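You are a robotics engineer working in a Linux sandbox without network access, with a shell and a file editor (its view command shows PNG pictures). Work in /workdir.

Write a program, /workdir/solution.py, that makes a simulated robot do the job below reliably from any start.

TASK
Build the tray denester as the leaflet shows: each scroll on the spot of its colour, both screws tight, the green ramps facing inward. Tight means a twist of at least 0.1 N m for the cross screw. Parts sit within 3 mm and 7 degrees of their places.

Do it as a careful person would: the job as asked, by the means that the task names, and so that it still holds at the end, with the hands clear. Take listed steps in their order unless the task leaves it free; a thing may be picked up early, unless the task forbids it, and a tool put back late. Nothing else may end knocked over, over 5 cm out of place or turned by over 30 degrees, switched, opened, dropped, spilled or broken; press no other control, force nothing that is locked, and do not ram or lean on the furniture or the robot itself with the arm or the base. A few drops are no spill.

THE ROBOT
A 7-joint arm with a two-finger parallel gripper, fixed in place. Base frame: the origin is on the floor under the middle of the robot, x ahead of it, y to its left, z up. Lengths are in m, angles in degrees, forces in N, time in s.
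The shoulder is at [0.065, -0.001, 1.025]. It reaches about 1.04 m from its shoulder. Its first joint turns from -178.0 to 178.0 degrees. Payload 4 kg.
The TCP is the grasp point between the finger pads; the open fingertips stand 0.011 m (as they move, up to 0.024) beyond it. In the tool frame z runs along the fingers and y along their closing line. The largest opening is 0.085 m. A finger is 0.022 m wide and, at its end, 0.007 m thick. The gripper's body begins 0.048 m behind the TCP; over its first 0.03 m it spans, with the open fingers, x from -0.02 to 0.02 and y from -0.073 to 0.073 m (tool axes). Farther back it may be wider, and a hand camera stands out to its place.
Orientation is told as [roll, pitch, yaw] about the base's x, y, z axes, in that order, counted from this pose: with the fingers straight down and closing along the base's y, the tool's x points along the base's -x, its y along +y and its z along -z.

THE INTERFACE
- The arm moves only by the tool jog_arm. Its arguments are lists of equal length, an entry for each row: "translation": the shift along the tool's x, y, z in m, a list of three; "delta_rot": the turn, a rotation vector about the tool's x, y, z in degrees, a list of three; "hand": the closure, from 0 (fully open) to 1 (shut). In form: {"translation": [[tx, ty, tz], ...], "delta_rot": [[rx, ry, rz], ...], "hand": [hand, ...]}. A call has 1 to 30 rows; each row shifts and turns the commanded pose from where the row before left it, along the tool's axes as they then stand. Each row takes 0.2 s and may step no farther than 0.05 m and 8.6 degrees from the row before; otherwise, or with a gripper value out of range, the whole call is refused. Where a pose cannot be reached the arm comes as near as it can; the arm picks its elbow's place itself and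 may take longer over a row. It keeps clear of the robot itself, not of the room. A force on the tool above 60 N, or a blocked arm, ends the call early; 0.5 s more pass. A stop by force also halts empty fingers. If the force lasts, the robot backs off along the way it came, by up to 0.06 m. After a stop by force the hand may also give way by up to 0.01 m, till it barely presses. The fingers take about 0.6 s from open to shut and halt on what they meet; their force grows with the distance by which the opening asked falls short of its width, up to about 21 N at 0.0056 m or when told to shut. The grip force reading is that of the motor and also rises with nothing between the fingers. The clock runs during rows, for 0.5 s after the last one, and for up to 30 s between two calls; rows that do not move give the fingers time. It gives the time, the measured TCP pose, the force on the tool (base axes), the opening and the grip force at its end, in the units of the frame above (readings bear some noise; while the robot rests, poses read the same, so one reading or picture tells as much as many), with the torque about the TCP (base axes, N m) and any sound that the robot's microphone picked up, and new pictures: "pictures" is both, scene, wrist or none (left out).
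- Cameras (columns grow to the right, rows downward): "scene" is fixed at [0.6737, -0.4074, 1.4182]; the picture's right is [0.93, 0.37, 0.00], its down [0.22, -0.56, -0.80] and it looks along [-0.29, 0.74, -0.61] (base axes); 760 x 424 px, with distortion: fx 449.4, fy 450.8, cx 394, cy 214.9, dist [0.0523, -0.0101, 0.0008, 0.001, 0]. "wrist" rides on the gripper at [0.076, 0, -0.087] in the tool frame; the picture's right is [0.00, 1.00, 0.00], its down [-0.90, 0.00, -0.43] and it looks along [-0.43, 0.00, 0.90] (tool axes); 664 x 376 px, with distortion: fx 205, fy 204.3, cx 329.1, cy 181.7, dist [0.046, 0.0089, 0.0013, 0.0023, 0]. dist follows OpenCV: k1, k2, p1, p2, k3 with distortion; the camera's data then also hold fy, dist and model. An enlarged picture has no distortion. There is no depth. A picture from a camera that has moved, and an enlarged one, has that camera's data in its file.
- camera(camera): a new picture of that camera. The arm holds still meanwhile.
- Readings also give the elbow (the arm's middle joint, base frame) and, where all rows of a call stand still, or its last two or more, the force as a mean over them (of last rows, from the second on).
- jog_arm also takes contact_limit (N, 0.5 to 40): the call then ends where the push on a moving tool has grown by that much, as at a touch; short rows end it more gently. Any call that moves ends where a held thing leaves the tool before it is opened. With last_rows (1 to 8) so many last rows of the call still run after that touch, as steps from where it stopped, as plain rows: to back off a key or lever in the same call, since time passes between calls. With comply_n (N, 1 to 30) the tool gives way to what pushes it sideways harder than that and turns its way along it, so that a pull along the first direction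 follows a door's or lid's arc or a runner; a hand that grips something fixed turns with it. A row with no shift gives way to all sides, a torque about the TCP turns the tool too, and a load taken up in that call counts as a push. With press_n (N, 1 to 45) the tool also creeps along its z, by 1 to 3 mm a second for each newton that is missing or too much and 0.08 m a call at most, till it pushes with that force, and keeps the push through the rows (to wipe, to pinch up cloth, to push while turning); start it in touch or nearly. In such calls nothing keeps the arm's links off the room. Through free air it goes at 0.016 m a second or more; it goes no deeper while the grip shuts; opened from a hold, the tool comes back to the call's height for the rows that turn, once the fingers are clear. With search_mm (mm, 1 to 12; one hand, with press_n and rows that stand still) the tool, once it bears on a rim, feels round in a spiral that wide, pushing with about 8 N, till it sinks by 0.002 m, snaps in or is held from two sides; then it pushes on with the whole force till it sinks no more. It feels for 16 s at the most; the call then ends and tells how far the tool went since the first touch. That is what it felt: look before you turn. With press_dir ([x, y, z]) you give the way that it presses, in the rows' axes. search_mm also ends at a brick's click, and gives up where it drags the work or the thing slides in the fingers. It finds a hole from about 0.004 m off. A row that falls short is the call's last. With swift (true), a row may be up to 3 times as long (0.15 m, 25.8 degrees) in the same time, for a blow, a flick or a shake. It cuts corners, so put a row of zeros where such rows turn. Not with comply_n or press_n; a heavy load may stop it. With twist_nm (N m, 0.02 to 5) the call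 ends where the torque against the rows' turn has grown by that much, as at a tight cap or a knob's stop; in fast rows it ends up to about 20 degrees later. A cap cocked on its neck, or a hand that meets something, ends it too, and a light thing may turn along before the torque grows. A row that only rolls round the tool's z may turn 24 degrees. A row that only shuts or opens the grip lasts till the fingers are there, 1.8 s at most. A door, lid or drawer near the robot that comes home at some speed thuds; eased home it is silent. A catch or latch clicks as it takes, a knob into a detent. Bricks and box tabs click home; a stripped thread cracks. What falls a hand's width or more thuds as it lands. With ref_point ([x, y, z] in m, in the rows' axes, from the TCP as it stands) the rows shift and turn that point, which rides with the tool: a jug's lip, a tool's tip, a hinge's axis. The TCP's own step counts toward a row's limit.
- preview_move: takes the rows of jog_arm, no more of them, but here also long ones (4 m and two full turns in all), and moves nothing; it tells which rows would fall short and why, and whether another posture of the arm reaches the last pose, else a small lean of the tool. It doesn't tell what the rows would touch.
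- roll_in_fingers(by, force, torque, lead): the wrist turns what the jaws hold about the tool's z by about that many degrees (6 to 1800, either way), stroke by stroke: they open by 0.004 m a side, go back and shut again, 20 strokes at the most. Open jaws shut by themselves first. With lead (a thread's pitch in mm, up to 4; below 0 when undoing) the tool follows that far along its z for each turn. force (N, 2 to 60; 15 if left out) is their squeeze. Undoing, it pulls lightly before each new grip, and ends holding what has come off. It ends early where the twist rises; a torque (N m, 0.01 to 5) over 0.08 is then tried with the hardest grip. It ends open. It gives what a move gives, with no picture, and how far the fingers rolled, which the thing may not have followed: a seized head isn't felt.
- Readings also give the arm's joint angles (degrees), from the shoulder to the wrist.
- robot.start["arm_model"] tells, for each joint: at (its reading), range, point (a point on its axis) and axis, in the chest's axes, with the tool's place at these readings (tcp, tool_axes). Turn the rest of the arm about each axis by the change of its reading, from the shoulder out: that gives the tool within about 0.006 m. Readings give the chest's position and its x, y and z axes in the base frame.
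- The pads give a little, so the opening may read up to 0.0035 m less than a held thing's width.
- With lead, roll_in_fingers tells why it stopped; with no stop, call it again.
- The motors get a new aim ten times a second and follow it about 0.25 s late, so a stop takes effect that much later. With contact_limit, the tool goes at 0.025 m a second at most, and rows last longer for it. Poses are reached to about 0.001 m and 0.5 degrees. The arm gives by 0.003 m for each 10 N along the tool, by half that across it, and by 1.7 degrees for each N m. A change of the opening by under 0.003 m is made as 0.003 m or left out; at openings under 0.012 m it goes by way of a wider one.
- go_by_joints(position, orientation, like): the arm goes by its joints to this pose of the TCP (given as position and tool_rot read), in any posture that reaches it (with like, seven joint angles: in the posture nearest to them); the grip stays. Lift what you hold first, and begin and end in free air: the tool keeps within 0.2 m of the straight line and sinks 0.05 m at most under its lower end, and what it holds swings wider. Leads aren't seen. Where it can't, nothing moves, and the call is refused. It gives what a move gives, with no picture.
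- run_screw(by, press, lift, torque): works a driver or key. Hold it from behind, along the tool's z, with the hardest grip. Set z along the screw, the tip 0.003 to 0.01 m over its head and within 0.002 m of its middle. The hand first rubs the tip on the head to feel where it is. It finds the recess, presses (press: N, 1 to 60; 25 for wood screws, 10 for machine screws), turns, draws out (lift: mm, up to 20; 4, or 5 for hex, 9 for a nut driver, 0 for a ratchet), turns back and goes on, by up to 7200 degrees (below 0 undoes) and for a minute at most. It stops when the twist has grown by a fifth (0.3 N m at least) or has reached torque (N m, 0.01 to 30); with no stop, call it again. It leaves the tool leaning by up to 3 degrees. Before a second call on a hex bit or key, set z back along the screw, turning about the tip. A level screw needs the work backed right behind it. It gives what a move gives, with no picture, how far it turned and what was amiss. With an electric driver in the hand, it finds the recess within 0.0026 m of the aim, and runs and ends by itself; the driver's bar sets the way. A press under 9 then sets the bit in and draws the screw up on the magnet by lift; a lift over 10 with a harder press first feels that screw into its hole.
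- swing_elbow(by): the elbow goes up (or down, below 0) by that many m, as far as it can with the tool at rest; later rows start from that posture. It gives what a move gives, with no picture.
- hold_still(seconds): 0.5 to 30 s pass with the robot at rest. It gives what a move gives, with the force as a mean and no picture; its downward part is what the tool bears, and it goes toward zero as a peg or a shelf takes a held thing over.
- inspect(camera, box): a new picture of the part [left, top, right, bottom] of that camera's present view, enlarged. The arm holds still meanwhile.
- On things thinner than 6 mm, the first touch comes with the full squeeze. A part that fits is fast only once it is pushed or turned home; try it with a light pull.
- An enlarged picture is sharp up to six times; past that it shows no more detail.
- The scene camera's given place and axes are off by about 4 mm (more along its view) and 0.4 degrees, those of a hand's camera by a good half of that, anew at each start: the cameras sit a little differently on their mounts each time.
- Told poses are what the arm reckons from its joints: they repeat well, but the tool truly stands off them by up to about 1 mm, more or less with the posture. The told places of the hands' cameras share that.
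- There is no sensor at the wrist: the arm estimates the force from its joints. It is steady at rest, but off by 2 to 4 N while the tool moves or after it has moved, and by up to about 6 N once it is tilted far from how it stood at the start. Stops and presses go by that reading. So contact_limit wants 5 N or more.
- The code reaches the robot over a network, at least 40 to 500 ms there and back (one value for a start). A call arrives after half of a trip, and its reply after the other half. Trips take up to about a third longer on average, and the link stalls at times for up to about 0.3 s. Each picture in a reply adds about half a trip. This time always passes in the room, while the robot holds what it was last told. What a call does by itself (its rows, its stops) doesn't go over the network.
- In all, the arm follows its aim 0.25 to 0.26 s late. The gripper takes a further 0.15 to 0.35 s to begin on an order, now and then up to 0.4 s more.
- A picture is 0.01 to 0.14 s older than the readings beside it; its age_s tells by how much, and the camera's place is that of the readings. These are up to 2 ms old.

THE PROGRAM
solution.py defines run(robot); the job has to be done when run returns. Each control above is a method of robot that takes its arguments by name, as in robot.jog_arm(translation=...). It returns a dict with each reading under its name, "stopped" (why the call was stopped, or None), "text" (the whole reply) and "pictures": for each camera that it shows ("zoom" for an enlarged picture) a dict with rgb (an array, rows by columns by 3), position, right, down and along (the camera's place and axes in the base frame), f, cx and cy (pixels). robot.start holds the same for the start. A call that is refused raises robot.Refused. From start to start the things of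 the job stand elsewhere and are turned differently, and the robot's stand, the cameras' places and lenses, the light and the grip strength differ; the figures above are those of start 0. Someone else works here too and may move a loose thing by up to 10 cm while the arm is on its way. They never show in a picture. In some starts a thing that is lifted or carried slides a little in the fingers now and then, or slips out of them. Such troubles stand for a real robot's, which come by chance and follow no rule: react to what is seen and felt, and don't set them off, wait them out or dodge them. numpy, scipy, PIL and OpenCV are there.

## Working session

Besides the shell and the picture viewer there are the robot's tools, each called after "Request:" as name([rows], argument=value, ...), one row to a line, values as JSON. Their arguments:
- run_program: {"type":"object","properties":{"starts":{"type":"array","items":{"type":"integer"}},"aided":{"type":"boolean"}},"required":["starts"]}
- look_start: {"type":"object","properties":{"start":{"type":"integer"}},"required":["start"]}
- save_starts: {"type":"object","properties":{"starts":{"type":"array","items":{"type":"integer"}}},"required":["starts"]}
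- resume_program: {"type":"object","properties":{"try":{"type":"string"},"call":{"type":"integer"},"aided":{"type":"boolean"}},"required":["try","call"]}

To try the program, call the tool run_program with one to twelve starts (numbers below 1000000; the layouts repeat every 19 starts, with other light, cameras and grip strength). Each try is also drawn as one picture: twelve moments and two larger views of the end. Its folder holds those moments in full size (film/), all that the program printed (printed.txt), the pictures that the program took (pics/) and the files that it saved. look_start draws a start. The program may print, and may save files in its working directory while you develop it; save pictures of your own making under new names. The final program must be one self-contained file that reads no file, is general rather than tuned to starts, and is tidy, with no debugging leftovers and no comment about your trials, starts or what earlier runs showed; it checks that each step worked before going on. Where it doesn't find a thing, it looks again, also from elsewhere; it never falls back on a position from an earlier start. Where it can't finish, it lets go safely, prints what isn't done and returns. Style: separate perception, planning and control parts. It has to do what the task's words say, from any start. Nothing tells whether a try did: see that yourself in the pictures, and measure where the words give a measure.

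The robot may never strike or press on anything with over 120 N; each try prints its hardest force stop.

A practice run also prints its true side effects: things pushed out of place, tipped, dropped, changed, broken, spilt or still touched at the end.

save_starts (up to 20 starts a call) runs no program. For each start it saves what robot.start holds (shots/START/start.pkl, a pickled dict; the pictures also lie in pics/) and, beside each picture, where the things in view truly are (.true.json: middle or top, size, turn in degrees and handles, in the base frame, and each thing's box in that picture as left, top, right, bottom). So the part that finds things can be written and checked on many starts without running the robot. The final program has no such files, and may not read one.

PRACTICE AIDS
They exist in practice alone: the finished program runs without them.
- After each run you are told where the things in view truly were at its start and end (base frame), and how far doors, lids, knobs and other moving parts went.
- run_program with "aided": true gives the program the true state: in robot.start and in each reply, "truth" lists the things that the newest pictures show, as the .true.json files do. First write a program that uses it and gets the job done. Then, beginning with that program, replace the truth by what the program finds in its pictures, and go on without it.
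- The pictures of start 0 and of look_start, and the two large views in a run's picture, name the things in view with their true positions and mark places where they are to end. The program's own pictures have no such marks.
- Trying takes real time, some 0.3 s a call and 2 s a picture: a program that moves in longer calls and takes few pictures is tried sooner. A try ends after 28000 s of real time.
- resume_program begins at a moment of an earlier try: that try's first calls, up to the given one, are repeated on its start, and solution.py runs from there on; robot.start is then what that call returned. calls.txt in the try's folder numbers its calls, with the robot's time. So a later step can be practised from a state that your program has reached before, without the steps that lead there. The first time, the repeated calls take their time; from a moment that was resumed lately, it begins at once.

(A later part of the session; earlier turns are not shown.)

```bash
cd /workdir; wc -l src/*.py; cat dev/build.sh; cat src/a_geometry.py src/b_kit.py
```

```text
  287 src/a_geometry.py
  271 src/b_kit.py
  491 src/c_perception.py
  357 src/d_planning.py
  123 src/e_control.py
  502 src/f_job.py
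 2031 total
#!/bin/bash
# build.sh [final | extra.py]
cd /workdir
if [ "$1" = final ]; then cat src/*.py > solution.py; else cat src/*.py dev/wrap.py $1 > solution.py; fi
python -m pyflakes solution.py 2>/dev/null; python -c "import ast;ast.parse(open('solution.py').read())"; wc -l solution.py
"""Builds the tray denester from the parts on the two boards, in the leaflet's order.

Lengths are in mm and angles in degrees; a pose is a 4 x 4 matrix. The file has five parts:
geometry, the kit's shapes, perception, planning and control, and the job that ties them up.
"""
from dataclasses import dataclass, field
from functools import cache, cached_property
from itertools import combinations, product

import cv2
import numpy as np
from scipy.ndimage import map_coordinates, maximum_filter1d
from scipy.optimize import least_squares
from scipy.spatial import ConvexHull, cKDTree
from scipy.spatial.transform import Rotation


class Trouble(Exception):
    """A step didn't work out; it may be tried again."""


class Lost(Exception):
    """The job can't be finished."""


# ======================================================================================
# Geometry
# ======================================================================================

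UP = np.array([0.0, 0.0, 1.0])
inverse = np.linalg.inv
length = np.linalg.norm


def rigid(axes, origin):
    pose = np.eye(4)
    pose[:3, :3], pose[:3, 3] = axes, origin
    return pose


def twist(values):
    """The poses for [x, y, z, rotation vector]; takes one such row or many."""
    values = np.asarray(values, float)
    poses = np.tile(np.eye(4), values.shape[:-1] + (1, 1))
    poses[..., :3, :3] = Rotation.from_rotvec(values[..., 3:], degrees=True).as_matrix()
    poses[..., :3, 3] = values[..., :3]
    return poses


def untwist(pose):
    return np.r_[pose[:3, 3], Rotation.from_matrix(pose[:3, :3]).as_rotvec(degrees=True)]


def at(x=0.0, y=0.0, z=0.0, yaw=0.0):
    return twist([x, y, z, 0, 0, yaw])


def turn(x=0.0, y=0.0, z=0.0):
    return twist([0, 0, 0, x, y, z])


def raised(pose, height):
    return at(z=height) @ pose


def turned_about(point, rotation, pose):
    return at(*point) @ turn(*rotation) @ at(*-np.asarray(point)) @ pose


def carry(pose, points):
    """Points of a pose's frame in the frame outside; many poses give one set each."""
    return points @ np.swapaxes(pose[..., :3, :3], -1, -2) + pose[..., None, :3, 3]


def unit(vectors):
    return vectors / (length(vectors, axis=-1, keepdims=True) + 1e-12)


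def yaw_of(pose):
    return np.degrees(np.arctan2(pose[1, 0], pose[0, 0]))


def angle_between(a, b):
    return np.degrees(np.arctan2(length(np.cross(a, b)), np.dot(a, b)))


def wrapped(angle):
    return (angle + 180) % 360 - 180


def span(limit, step):
    """Evenly spaced values from -limit to limit, the smallest first."""
    count = int(round(limit / step))
    return sorted(np.arange(-count, count + 1) * step, key=abs)


def thinned(features, gap):
    """The indices of those rows that have no earlier one of them within `gap`."""
    tree, free, kept = cKDTree(features), np.ones(len(features), bool), []
    for k, feature in enumerate(features):
        if free[k]:
            kept.append(k)
            free[tree.query_ball_point(feature, gap)] = False
    return kept


def some(rows, count):
    return rows[np.linspace(0, len(rows) - 1, count).astype(int)]


def segment(a, b, spacing):
    """Points along a straight edge, each as [x, y, z, tangent]."""
    a, b = np.asarray(a, float), np.asarray(b, float)
    count = max(1, int(length(b - a) / spacing))
    share = (np.arange(count)[:, None] + 0.5) / count
    return np.c_[a + share * (b - a), np.tile(unit(b - a), (count, 1))]


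def circle(x, y, z, radius, spacing=2.0):
    angle = np.linspace(0, 2 * np.pi, max(16, int(6.3 * radius / spacing)), endpoint=False)
    c, s = np.cos(angle), np.sin(angle)
    return np.c_[x + radius * c, y + radius * s, z + 0 * c, -s, c, 0 * c]


def rectangle(x, y, z, half_x, half_y, spacing=4.0):
    corners = [(x + i * half_x, y + j * half_y, z) for i, j in ((-1, -1), (1, -1), (1, 1), (-1, 1))]
    return np.vstack([segment(corners[k - 1], corners[k], spacing) for k in range(4)])


class Block:
    """A convex solid with flat faces."""

    def __init__(self, corners, spacing=3.0):
        corners = np.array(list(corners), float)
        self.planes = np.unique(ConvexHull(corners).equations.round(5), axis=0)
        on = abs(corners @ self.planes[:, :3].T + self.planes[:, 3]) < 0.01
        self.lines = np.vstack([segment(corners[i], corners[j], spacing)
                                for i, j in combinations(range(len(corners)), 2)
                                if (on[i] & on[j]).sum() > 1])
        self.hull = np.vstack([corners, self.lines[:, :3]])

    def edges(self, eye):
        return self.lines

    def contains(self, points):
        return (points @ self.planes[:, :3].T + self.planes[:, 3]).max(-1) < -0.15


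class Lathe:
    """A round solid about z, from (radius, z) pairs going up; `rims` are those that show.

    `lines` run along it: -1 and 1 are its two sides, and those between are the streaks on shiny metal.
    """

    def __init__(self, profile, rims, spacing=2.0, lines=(-1, 1)):
        self.profile, self.spacing, self.lines = np.array(profile, float), spacing, lines
        self.rims = [circle(0, 0, profile[k][1], profile[k][0], spacing) for k in rims]
        self.hull = np.vstack([circle(0, 0, z, radius, 4)[:, :3] for radius, z in profile])

    def edges(self, eye):
        found = list(self.rims)
        for (r0, z0), (r1, z1) in zip(self.profile, self.profile[1:]):
            if z1 == z0:
                continue
            cosine = (r0 + (r1 - r0) / (z1 - z0) * (eye[2] - z0)) / (np.hypot(*eye[:2]) + 1e-9)
            for side in self.lines if abs(cosine) < 1 else ():
                angle = np.arctan2(eye[1], eye[0]) + side * np.arccos(cosine)
                c, s = np.cos(angle), np.sin(angle)
                found.append(segment((r0 * c, r0 * s, z0), (r1 * c, r1 * s, z1), self.spacing))
        return np.vstack(found or [np.zeros((0, 6))])

    def contains(self, points):
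        radius, z = self.profile.T
        limit = np.interp(points[..., 2], z, radius, left=0, right=0)
        return np.hypot(points[..., 0], points[..., 1]) < limit - 0.15


class Coil:
    """A round ridge that winds about z in whole turns from the x side; `way` is 1 or -1.

    Its edges show only outside the radius `core`.
    """

    def __init__(self, radius, thickness, z0, pitch, turns, way, core=0.0):
        self.radius, self.thickness, self.core = radius, thickness, core
        self.z0, self.pitch, self.turns, self.way = z0, pitch, turns, way
        share = np.linspace(0, turns, 50 * turns)
        c, s = np.cos(2 * np.pi * share), way * np.sin(2 * np.pi * share)
        self.spine = np.c_[radius * c, radius * s, z0 + pitch * share]
        self.course = unit(np.gradient(self.spine, axis=0))
        self.hull = self.spine + thickness * np.c_[c, s, 0 * c]

    def edges(self, eye):
        aside = self.thickness * unit(np.cross(self.course, eye - self.spine))
        flanks = [self.spine + side * aside for side in (-1, 1)]
        edges = np.vstack([np.c_[flank, unit(np.gradient(flank, axis=0))] for flank in flanks])
        return edges[np.hypot(edges[:, 0], edges[:, 1]) > self.core]

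    def contains(self, points):
        share = self.way * np.arctan2(points[..., 1], points[..., 0]) / (2 * np.pi) % 1
        level = (points[..., 2] - self.z0) / self.pitch - share
        off = (level - np.clip(level.round(), 0, self.turns - 1)) * self.pitch
        return np.hypot(np.hypot(points[..., 0], points[..., 1]) - self.radius, off) < self.thickness - 0.15


class Shape:
    """Solids, further edges that lie on them, and upright holes, each as (x, y, z of its rim, radius).

    `bulk` holds further solids, whose edges aren't looked for.
    """

    def __init__(self, solids=(), marks=(), holes=(), bulk=()):
        self.solids, self.holes, self.matter = list(solids), holes, list(solids) + list(bulk)
        self.marks = list(marks) + [circle(*hole, 1.2) for hole in holes]

    def edges(self, eye):
        return np.vstack([solid.edges(eye) for solid in self.solids] + self.marks)

    def contains(self, points):
        inside = np.zeros(points.shape[:-1], bool)
        for solid in self.solids:
            inside |= solid.contains(points)
        for x, y, _, radius in self.holes:
            inside &= np.hypot(points[..., 0] - x, points[..., 1] - y) > radius + 1.5
        return inside

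    @cached_property
    def outline(self):
        """Points on all the edges that may show."""
        eyes = ((900, 0, 0), (0, 900, 0))
        return np.unique(np.vstack([self.edges(np.array(eye, float))[:, :3] for eye in eyes]), axis=0)

    @cached_property
    def surface(self):
        """Points all round the shape, to keep the hand clear of."""
        return np.vstack([solid.hull for solid in self.matter] + ([self.outline[::2]] if self.solids else []))

    @cached_property
    def middle(self):
        return (self.outline.min(0) + self.outline.max(0)) / 2

    def resting(self, attitude):
        """The pose in which the shape, turned to an attitude, rests on the plane z = 0 over the origin."""
        pose = attitude @ at(*-self.middle)
        return raised(pose, -carry(pose, self.surface)[:, 2].min())


def box(half_x, half_y, z0, z1, spacing=3.0, x=0.0, y=0.0):
    return Block(product((x - half_x, x + half_x), (y - half_y, y + half_y), (z0, z1)), spacing)


def peg(x, y, radius, z0, z1):
    return Block(np.vstack([circle(x, y, z, radius)[::2, :3] for z in (z0, z1)]), 6)


class Relief:
    """The heights, mm by mm, of shapes that stand at their poses on a level ground."""

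    HALF = 1200

    def __init__(self, bodies, ground):
        self.points = np.vstack([carry(pose, shape.surface) for shape, pose in bodies] or [np.zeros((0, 3))])
        heights = np.full((2 * self.HALF, 2 * self.HALF), ground, np.float32)
        hulls = [carry(pose, solid.hull) for shape, pose in bodies for solid in shape.matter]
        for hull in sorted(hulls, key=lambda hull: hull[:, 2].max()):
            cv2.fillConvexPoly(heights, cv2.convexHull(self.cells(hull)), hull[:, 2].max())
        self.maps = {0: heights}

    def cells(self, points):
        return np.clip(points[..., :2] + self.HALF + 0.5, 0, 2 * self.HALF - 1).astype(np.int32)

    def height(self, points, margin=0):
        """The greatest height within `margin` of each point."""
        if margin not in self.maps:
            disc = cv2.getStructuringElement(cv2.MORPH_ELLIPSE, (2 * margin + 1, 2 * margin + 1))
            self.maps[margin] = cv2.dilate(self.maps[0], disc)
        cells = self.cells(points)
        return self.maps[margin][cells[..., 1], cells[..., 0]]

    def headroom(self, points, margin=0):
        """How far the points could sink before one touches something."""
        return (points[:, 2] - self.height(points, margin)).min()

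    def contains(self, points):
        return points[..., 2] < self.height(points) - 2


# ======================================================================================
# The kit and the hand: shapes, places and grips
# ======================================================================================

CORNERS = list(product((-1, 1), (-1, 1)))
DOWN = turn(y=180)
BENCH_HEIGHT = 740.0
FINGERTIP = 24.0

# The base's frame lies in the middle of its plate's top, x along the bench, y away from the robot.
PLATE_HEIGHT = 30.0
POST = np.array([0.0, -64.0, 35.0])
BAR_TOP = 45.0
SLOT_WALL = 67.5
BASE = Shape(marks=[circle(40 * i, 67.3 * j, 0.1, 19.4, 3) for i, j in CORNERS]
             + [circle(80.2 * i, 54.1 * j, 24.6, 10.8) for i, j in CORNERS]
             + [rectangle(40 * i, 64 * j, 11.5, 4.75, 4.75, 3) for i, j in CORNERS]
             + [circle(0, 64 * j, POST[2], 7.5) for j in (-1, 1)]
             + [rectangle(80 * i, 0, 15, 5.5, 14.3, 3) for i in (-1, 1)]
             + [rectangle(0, 0, 0, 67.3, 47, 6)],
             bulk=[solid for i in (-1, 1) for solid in (
                 box(107.5, 22.5, -30, 0, 5, y=69.5 * i), box(20, 47, -30, 0, 5, x=87.5 * i),
                 box(12, 21.5, 0, 15, 4, x=80 * i), peg(0, 64 * i, 7.5, 0, POST[2]))]
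             + [solid for i, j in CORNERS for solid in (
                 peg(80 * i, 54 * j, 11, 0, 24.6), box(4.8, 4.8, 0, 11.5, 5, 40 * i, 64 * j),
                 box(11, 11, -30, -24, 6, 118 * i, 72 * j))])
BASE_PATTERN = [("blue" if i == j else "yellow", PLATE_HEIGHT, [(40 * i, 67 * j, 16, 16, 1)]) for i, j in CORNERS]

# Every other frame lies in the middle of the thing's underside; the driver's lies at its tip
# and the leaflet's in the middle of its foot.
LEAFLET_SLOPE = np.array([0.0, 145.0, 260.0])  # from the middle of its foot to the middle of its top
LEAFLET = Shape(bulk=[box(222, 9, 0, 32.5 * step, 15, y=18 * step - 17) for step in range(1, 9)])
BOARD = Shape([box(130, 70, 0, 20, 6)])
FITTED_BOARD = Shape(BOARD.solids, bulk=[box(3.5, 20, 20, 27, 5, x, -34) for x in (-89, -49, 49, 89)]
                     + [peg(x, 35, 5, 20, 34) for x in (-100, -45)] + [box(10, 19, 20, 34, 5, x, 35) for x in (25, 95)])
BOARD_PATTERN = [("tan", 20, [(0, 0, 130, 70, 1), (-145, 0, 10, 70, -0.25), (145, 0, 10, 70, -0.25),
                              (0, -85, 130, 10, -0.25), (0, 85, 130, 10, -0.25)])]
BAR = Shape([box(53.2, 11.1, 0, 9.9)], holes=[(-40, 0, 9, 4.5), (0, 0, 9, 3.25), (40, 0, 9, 4.5)])
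SCREW = Shape([Lathe([(5.35, 16), (5.35, 18.5), (4.3, 19.8)], [1, 2], 0.8)])
WHOLE_SCREW = Shape([Lathe(SCREW.solids[0].profile, [0, 1, 2], 0.8), Lathe([(2.5, 0), (3, 0.5), (3, 16)], [1], 0.8)])
GUIDE = Shape([Block([(x, y, z) for y in (-19.9, 19.9)
                      for x, z in ((11.9, 14.3), (11.9, 65.8), (3, 65.8), (-11.9, 33.3), (-11.9, 14.3))], 2)])
WHOLE_GUIDE = Shape(GUIDE.solids + [box(5, 13.8, 0, 14.3, 2)])
ROD = Shape([Lathe([(6, 0), (6, 124)], [0, 1], 2.5),
             Lathe([(4, 124), (4, 138.1), (1.55, 140.6)], [1, 2], 1.0)])
FRAME = Shape(marks=[rectangle(0, 0, 9.5, 94, 66), rectangle(0, 0, 9.5, 71.2, 41.5)],
              holes=[(80 * i, 54 * j, 8, 4.3) for i, j in CORNERS],
              bulk=[solid for i in (-1, 1) for solid in (
                  box(94, 12.2, 0, 9.5, 5, y=53.8 * i), box(11.4, 41.5, 0, 9.5, 5, x=82.6 * i))])
FRAME_REST = Shape(bulk=[box(6, 72, 0, 12, 5, x=45 * i) for i in (-1, 1)] + [box(39, 8, 0, 8, 5)])
FRAME_PATTERN = [("red", 21, [(0, -54, 94, 11, 0.25), (0, 54, 94, 11, 0.25), (-82, 0, 11, 42, 0.25),
                              (82, 0, 11, 42, 0.25), (0, 0, 60, 30, -1)])]
DRIVER = Shape([Lathe([(0.5, 0), (3, 4.5), (3, 102.4)], [1], 1.5),
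                Lathe([(5, 102.4), (10.5, 103), (12.9, 107), (13, 112), (11.9, 120), (12.3, 127), (15.2, 143),
                       (15.7, 152), (15.9, 194), (15, 199), (10, 202.7)], [-1], 2.5)],
               [circle(0, 0, 15.3, 3, 1), circle(0, 0, 126.8, 12.3), circle(0, 0, 187.7, 15.9)])
BIT = Shape([Lathe([(3, 4.5), (3, 40)], [], 0.8)],
            [circle(0, 0, 16.5, 3, 0.4)] + [segment((0, 3 * j, 4.4), (0, j, 3), 0.4) for j in (-1, 1)])
DRIVER_PATTERN = [("blue", 18, [(43, 0, 10, 9, 1)]), ("dark", 18, [(0, 0, 26, 11, 1), (0, 30, 26, 6, -0.3), (0, -30, 26, 6, -0.3)]),
                  ("blue", 18, [(-38, 0, 6, 10, 1)])]
DRIVER_GRIP = 156.0
DRIVER_WIDTH = 31.7
DRIVER_LYING = at(DRIVER_GRIP, 0, 6.6) @ turn(y=-86.5)


def scroll_shape(way):
    return Shape([Lathe([(15.5, 0), (15.5, 32.5), (14.1, 34)], [0, 1]),
                  Lathe([(4, 34), (4, 46), (2.5, 47.6)], [1, 2], 1.0),
                  Coil(17.2, 1.25, 3.4, 8.85, 3, way, 17.6)])


def scroll_likeness(way):
    """A scroll as it shows from all sides."""
    return Shape([Lathe([(15.5, 0), (15.5, 32.5), (14.1, 34)], [0, 1], 1.2),
                  Lathe([(4, 34), (4, 46), (2.5, 47.6)], [1], 1.0, (-1, 0, 1)),
                  Coil(16.1, 2.2, 3.4, 8.85, 3, way)])


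def rod_likeness(lines):
    return Shape([Lathe([(6, 0), (6, 124)], [], 1 + 0.6 * len(lines), lines),
                  Lathe([(4, 124), (4, 138.1), (1.55, 140.6)], [1], 0.5 * len(lines), lines)],
                 [circle(0, 0, z, 6, 0.9) for z in (0, 124)])


def finger_extent(z, opening):
    """How far a finger reaches along the tool's x and y at a level of the tool's z."""
    knuckle, half = 61 + opening / 7, opening / 2
    return (np.interp(z, [-48, -15, -14], [20, 18, 11]),
            np.interp(z, [-48, -15, 14, 23], [knuckle, half + 27, half + 13, half + 7]))


def finger_gap(points, opening):
    """How far points in the tool's frame are from the fingers and the gripper; inside is below 0."""
    x, y, z = abs(points[..., 0]), abs(points[..., 1]), points[..., 2]
    wide, outer = finger_extent(z, opening)
    return np.max([x - wide, y - outer, np.where(z > -48, opening / 2, -99) - y, z - 23, -78 - z], axis=0)


def hand_gap(points, opening):
    """The same for the whole hand, with its body and its camera."""
    x, y, z = np.moveaxis(points, -1, 0)
    body = np.maximum(np.hypot(x, y) - 46, z + 70)
    camera = np.max([abs(x - 15) - 80, abs(y) - 32, z + 72], axis=0)
    return np.min([finger_gap(points, opening), body, camera], axis=0)


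@cache
def hand_points(opening):
    """Points all over the hand, in the tool's frame."""
    points = list(product(np.linspace(-65, 95, 21), np.linspace(-32, 32, 9), [-72]))
    points += [point for z in range(-70, -360, -12) for point in circle(0, 0, z, 48, 12)[:, :3]]
    for z in (23.5, 19, 14, 7, 0, -7, -15, -25, -36, -48, -60):
        wide, outer = finger_extent(z, opening)
        across = np.linspace(opening / 2, outer, 3 + int(24 - z) // 12)
        points += product(np.linspace(-wide, wide, 7), np.r_[across, -across], [z])
    return np.array(points)


def grips(point, pad, spins, pitches=(0,), cost=0.0):
    """Poses of the hand, with their costs, that have `point` between the pads, `pad` beyond the TCP."""
    return [(at(*point, spin) @ DOWN @ turn(y=pitch) @ at(z=-pad - 0.1 * abs(pitch)), cost + 0.5 * abs(pitch))
            for spin, pitch in product(spins, pitches)]


def pinches(heights, best, width, spins=(0,), x=0.0):
    """Frames with y along a closing line through a part, each with the part's width there and a cost."""
    return [(at(x, 0, z, spin), width, 0.3 * abs(z - best)) for z, spin in product(heights, spins)]


@dataclass(eq=False)
class Astray:
    """How a sort of part is found and taken when it has left its holder."""
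    likenesses: list        # its shape for the search: first the one that is found most easily, last the truest
    cell: float             # the step of the search
    extent: tuple           # its half sizes along those axes whose direction shows
    lies: list              # the attitudes in which it can rest
    pinches: list           # where it can be gripped, the best first
    tinted: list = ()       # lines inside it that have its colour
    lays: list = ()         # the attitudes in which it may be laid down to be gripped anew, the best first
    shallower: float = 6.0  # how much higher than in its holder it may be gripped
    hole: float = 0.0       # the depth of its hole in the holder
    ways: tuple = (0, 180)  # the turns with which it goes back into the holder
    round: bool = False

    @cached_property
    def attitudes(self):
        """Its lies in all directions and tilted, as finely as the search needs."""
        tilts = sorted((tilt for tilt in product(span(33, 3), repeat=2) if length(tilt) < 34), key=length)
        yaws = twist([(0, 0, 0, 0, 0, yaw) for yaw in range(0, 360, 2)])
        spins = (0, 90, 180, 270) if self.round and self.extent[0] else (0,)
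        poses = np.concatenate([turn(*tilt) @ yaws @ lie @ at(yaw=spin)
                                for tilt, lie, spin in product(tilts, self.lies, spins)])
        return poses[thinned((poses[:, :3, :3] * self.extent).reshape(-1, 9), 2.2 * self.cell)]

    def tilt(self, pose):
        """By how much a pose is tilted from the nearest lie."""
        if self.round:
            return min(abs(angle_between(pose[2, :3], UP) - angle_between(lie[2, :3], UP)) for lie in self.lies)
        return min(angle_between(pose[2, :3], lie[2, :3]) for lie in self.lies)


@dataclass(eq=False)
class Kind:
    """What all parts of one sort share."""
    name: str
    shape: Shape     # as it shows in its holder and in its seat
    whole: Shape
    colour: str      # "" for bare metal or white
    width: float     # between the pads
    depth: float     # how far it goes into its seat
    spins: tuple     # turns about z with which it fits its seat
    play: tuple      # how far it may sit from its place in its holder
    clarity: float   # the share of its edges that has to show there
    grips: list
    astray: Astray


ROUND = tuple(range(0, 360, 45))
ANY_WAY = tuple(span(180, 15)[:-1])
LYING = turn(y=-90)
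SCROLLS = {colour: Kind(
    f"{colour} scroll", scroll_shape(way), scroll_shape(way), colour, 35.3, 12, (0,), (3, 3, 0.5, 0.2, 0.2, 0.3), 0.7,
    grips((0, 0, 20), 12.5, (35, 145), span(10, 10)) + grips((0, 0, 20), 12.5, (215, 325), span(10, 10), 10),
    Astray([scroll_likeness(way)], 2, (4, 0, 26), [at(), LYING],
           pinches((23, 28, 16), 23, 35.3) + pinches((23,), 23, 35.3, (45, 90, 135)),
           [circle(0, 0, z, 13) for z in (3, 17, 31)], [LYING], 12, ways=ANY_WAY, round=True))
    for colour, way in (("blue", -1), ("yellow", 1))}
BARS = Kind(
    "bearing bar", BAR, BAR, "", 22, 13, (0, 180), (3, 3, 0.5, 0.2, 0.2, 3), 0.7,
    grips((0, 0, 5), 16, (0, 180), span(10, 10)),
    Astray([BAR], 2, (53, 11, 0), [at(), turn(x=90)], [(at(x, 0, 5), 22, 0.3 * abs(x)) for x in span(48, 16)]))
SCREWS = Kind(
    "cross screw", SCREW, WHOLE_SCREW, "", 10.4, 11, ROUND, (3, 3, 0.3, 0.01, 0.01, 0.01), 0.6,
    grips((0, 0, 18), 22.5, ROUND),
    Astray([WHOLE_SCREW], 1, (0, 0, 12), [turn(y=-79)], pinches((17.3,), 17.3, 10.4),
           lays=[turn(y=-79)], shallower=1, hole=13, ways=ANY_WAY, round=True))
GUIDE_LIES = [turn(y=90), turn(x=90), turn(x=-90), turn(y=-115)]
GUIDES = Kind(
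    "end guide", GUIDE, WHOLE_GUIDE, "green", 40, 13, (0,), (3, 3, 0.5, 0.5, 0.5, 3), 0.7,
    grips((5, 0, 45), 13, (0,), span(24, 6)) + grips((5, 0, 45), 13, (180,), span(24, 6), 3),
    Astray([WHOLE_GUIDE], 3, (0, 20, 30), [at()] + GUIDE_LIES,
           pinches((38,), 38, 40, x=3) + pinches((28, 20), 28, 23.8, (90,)) + pinches((26, 50), 38, 40, x=4),
           [rectangle(x, 0, z, half, 17) for x, z, half in ((0, 17, 9), (0, 32, 9), (7.5, 63, 2))],
           GUIDE_LIES, 12, hole=12))
RODS = Kind(
    "guide rod", ROD, ROD, "", 11.9, 25, ROUND, (3, 3, 0.5, 1, 1, 0.01), 0.65,
    grips((0, 0, 107), 12, (90, 270), span(24, 6)),
    Astray([rod_likeness((-1, -0.3, 0, 0.3, 1)), rod_likeness((-1, 1))], 2, (0, 0, 70), [at(), LYING],
           pinches((70, 84, 56, 98, 112, 42, 28), 70, 11.9), lays=[LYING], shallower=12, hole=17, ways=ANY_WAY, round=True))
FRAMES = Kind(
    "top frame", FRAME, FRAME, "red", 23.5, 17, (0, 180), (3, 3, 0.7, 0.2, 0.2, 3), 0.5,
    [grip for side in (-1, 1) for grip in grips((0, 54 * side, 5), 13, (0, 180), span(24, 6))
     + grips((82.6 * side, 0, 5), 13, (90, 270), span(30, 6), 6)],
    Astray([FRAME], 4, (94, 66, 0), [at()],
           [(at(yaw=yaw) @ at(x, y, 5), 23.5, 0.2 * (abs(x) + y - 54))
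            for yaw, y in ((0, 54), (180, 54), (90, 82.6), (270, 82.6)) for x in span(22, 22)],
           [rectangle(0, 0, 5, 82.6, 54)]))
DRIVERS = Kind(
    "driver", DRIVER, DRIVER, "", DRIVER_WIDTH, 0, (0,), (3, 3, 0.5, 0.01, 0.2, 3), 0.5, [],
    Astray([DRIVER], 3, (0, 0, 100), [turn(y=-86.5)], pinches((156, 170, 184), 156, DRIVER_WIDTH), ways=(0,), round=True))


@dataclass(eq=False)
class Holder:
    """What lies loose on the bench and holds parts. It is found by `shape`, which lies on its spot as `lie`."""
    name: str
    shape: Shape
    pattern: list
    body: Shape
    lie: np.ndarray = field(default_factory=at)
    ways: tuple = (0,)
    pose: np.ndarray = None


@dataclass(eq=False)
class Part:
    """`rest` is its pose on its holder's spot and `seat` its pose on the base."""
    kind: Kind
    holder: Holder
    rest: np.ndarray
    seat: np.ndarray = None
    held: np.ndarray = None       # its pose in the tool's frame, while it is in the hand
    last_near: np.ndarray = None  # the point near which it lies, once it has left its holder
    placed: bool = False
    misses: list = field(default_factory=list)  # points at which it seemed to lie but couldn't be had

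    @property
    def at_rest(self):
        return self.held is None and self.last_near is None and not self.placed


def parts_list():
    """The parts in the leaflet's order."""
    left = Holder("board with the scrolls and rods", BOARD, BOARD_PATTERN, BOARD)
    right = Holder("board with the bars, screws and guides", BOARD, BOARD_PATTERN, FITTED_BOARD)
    frame = Holder("top frame", FRAME, FRAME_PATTERN, FRAME_REST, at(z=12))
    far_first = ((1, 1), (-1, 1), (1, -1), (-1, -1))
    row = (99, 33, -33, -99)
    return ([Part(SCROLLS["blue" if i == j else "yellow"], left, at(x, -35, 20), at(40 * i, 64 * j))
             for x, (i, j) in zip(row, far_first)]
            + [Part(BARS, right, at(-69 * j, -35, 27), at(0, 64 * j, POST[2])) for j in (1, -1)]
            + [Part(SCREWS, right, at(x, 35, 21), at(0, 64 * j, 34)) for x, j in ((-100, 1), (-45, -1))]
            + [Part(GUIDES, right, at(x, 35, 22), at(yaw=yaw) @ at(80, 0, 2)) for x, yaw in ((25, 180), (95, 0))]
            + [Part(RODS, left, at(x, 35, 3), at(80 * i, 54 * j)) for x, (i, j) in zip(row, far_first)]
            + [Part(FRAMES, frame, frame.lie, at(z=124))])


def driver_part():
    return Part(DRIVERS, Holder("driver", DRIVER, DRIVER_PATTERN, None, DRIVER_LYING, (0, 180)), DRIVER_LYING)
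```

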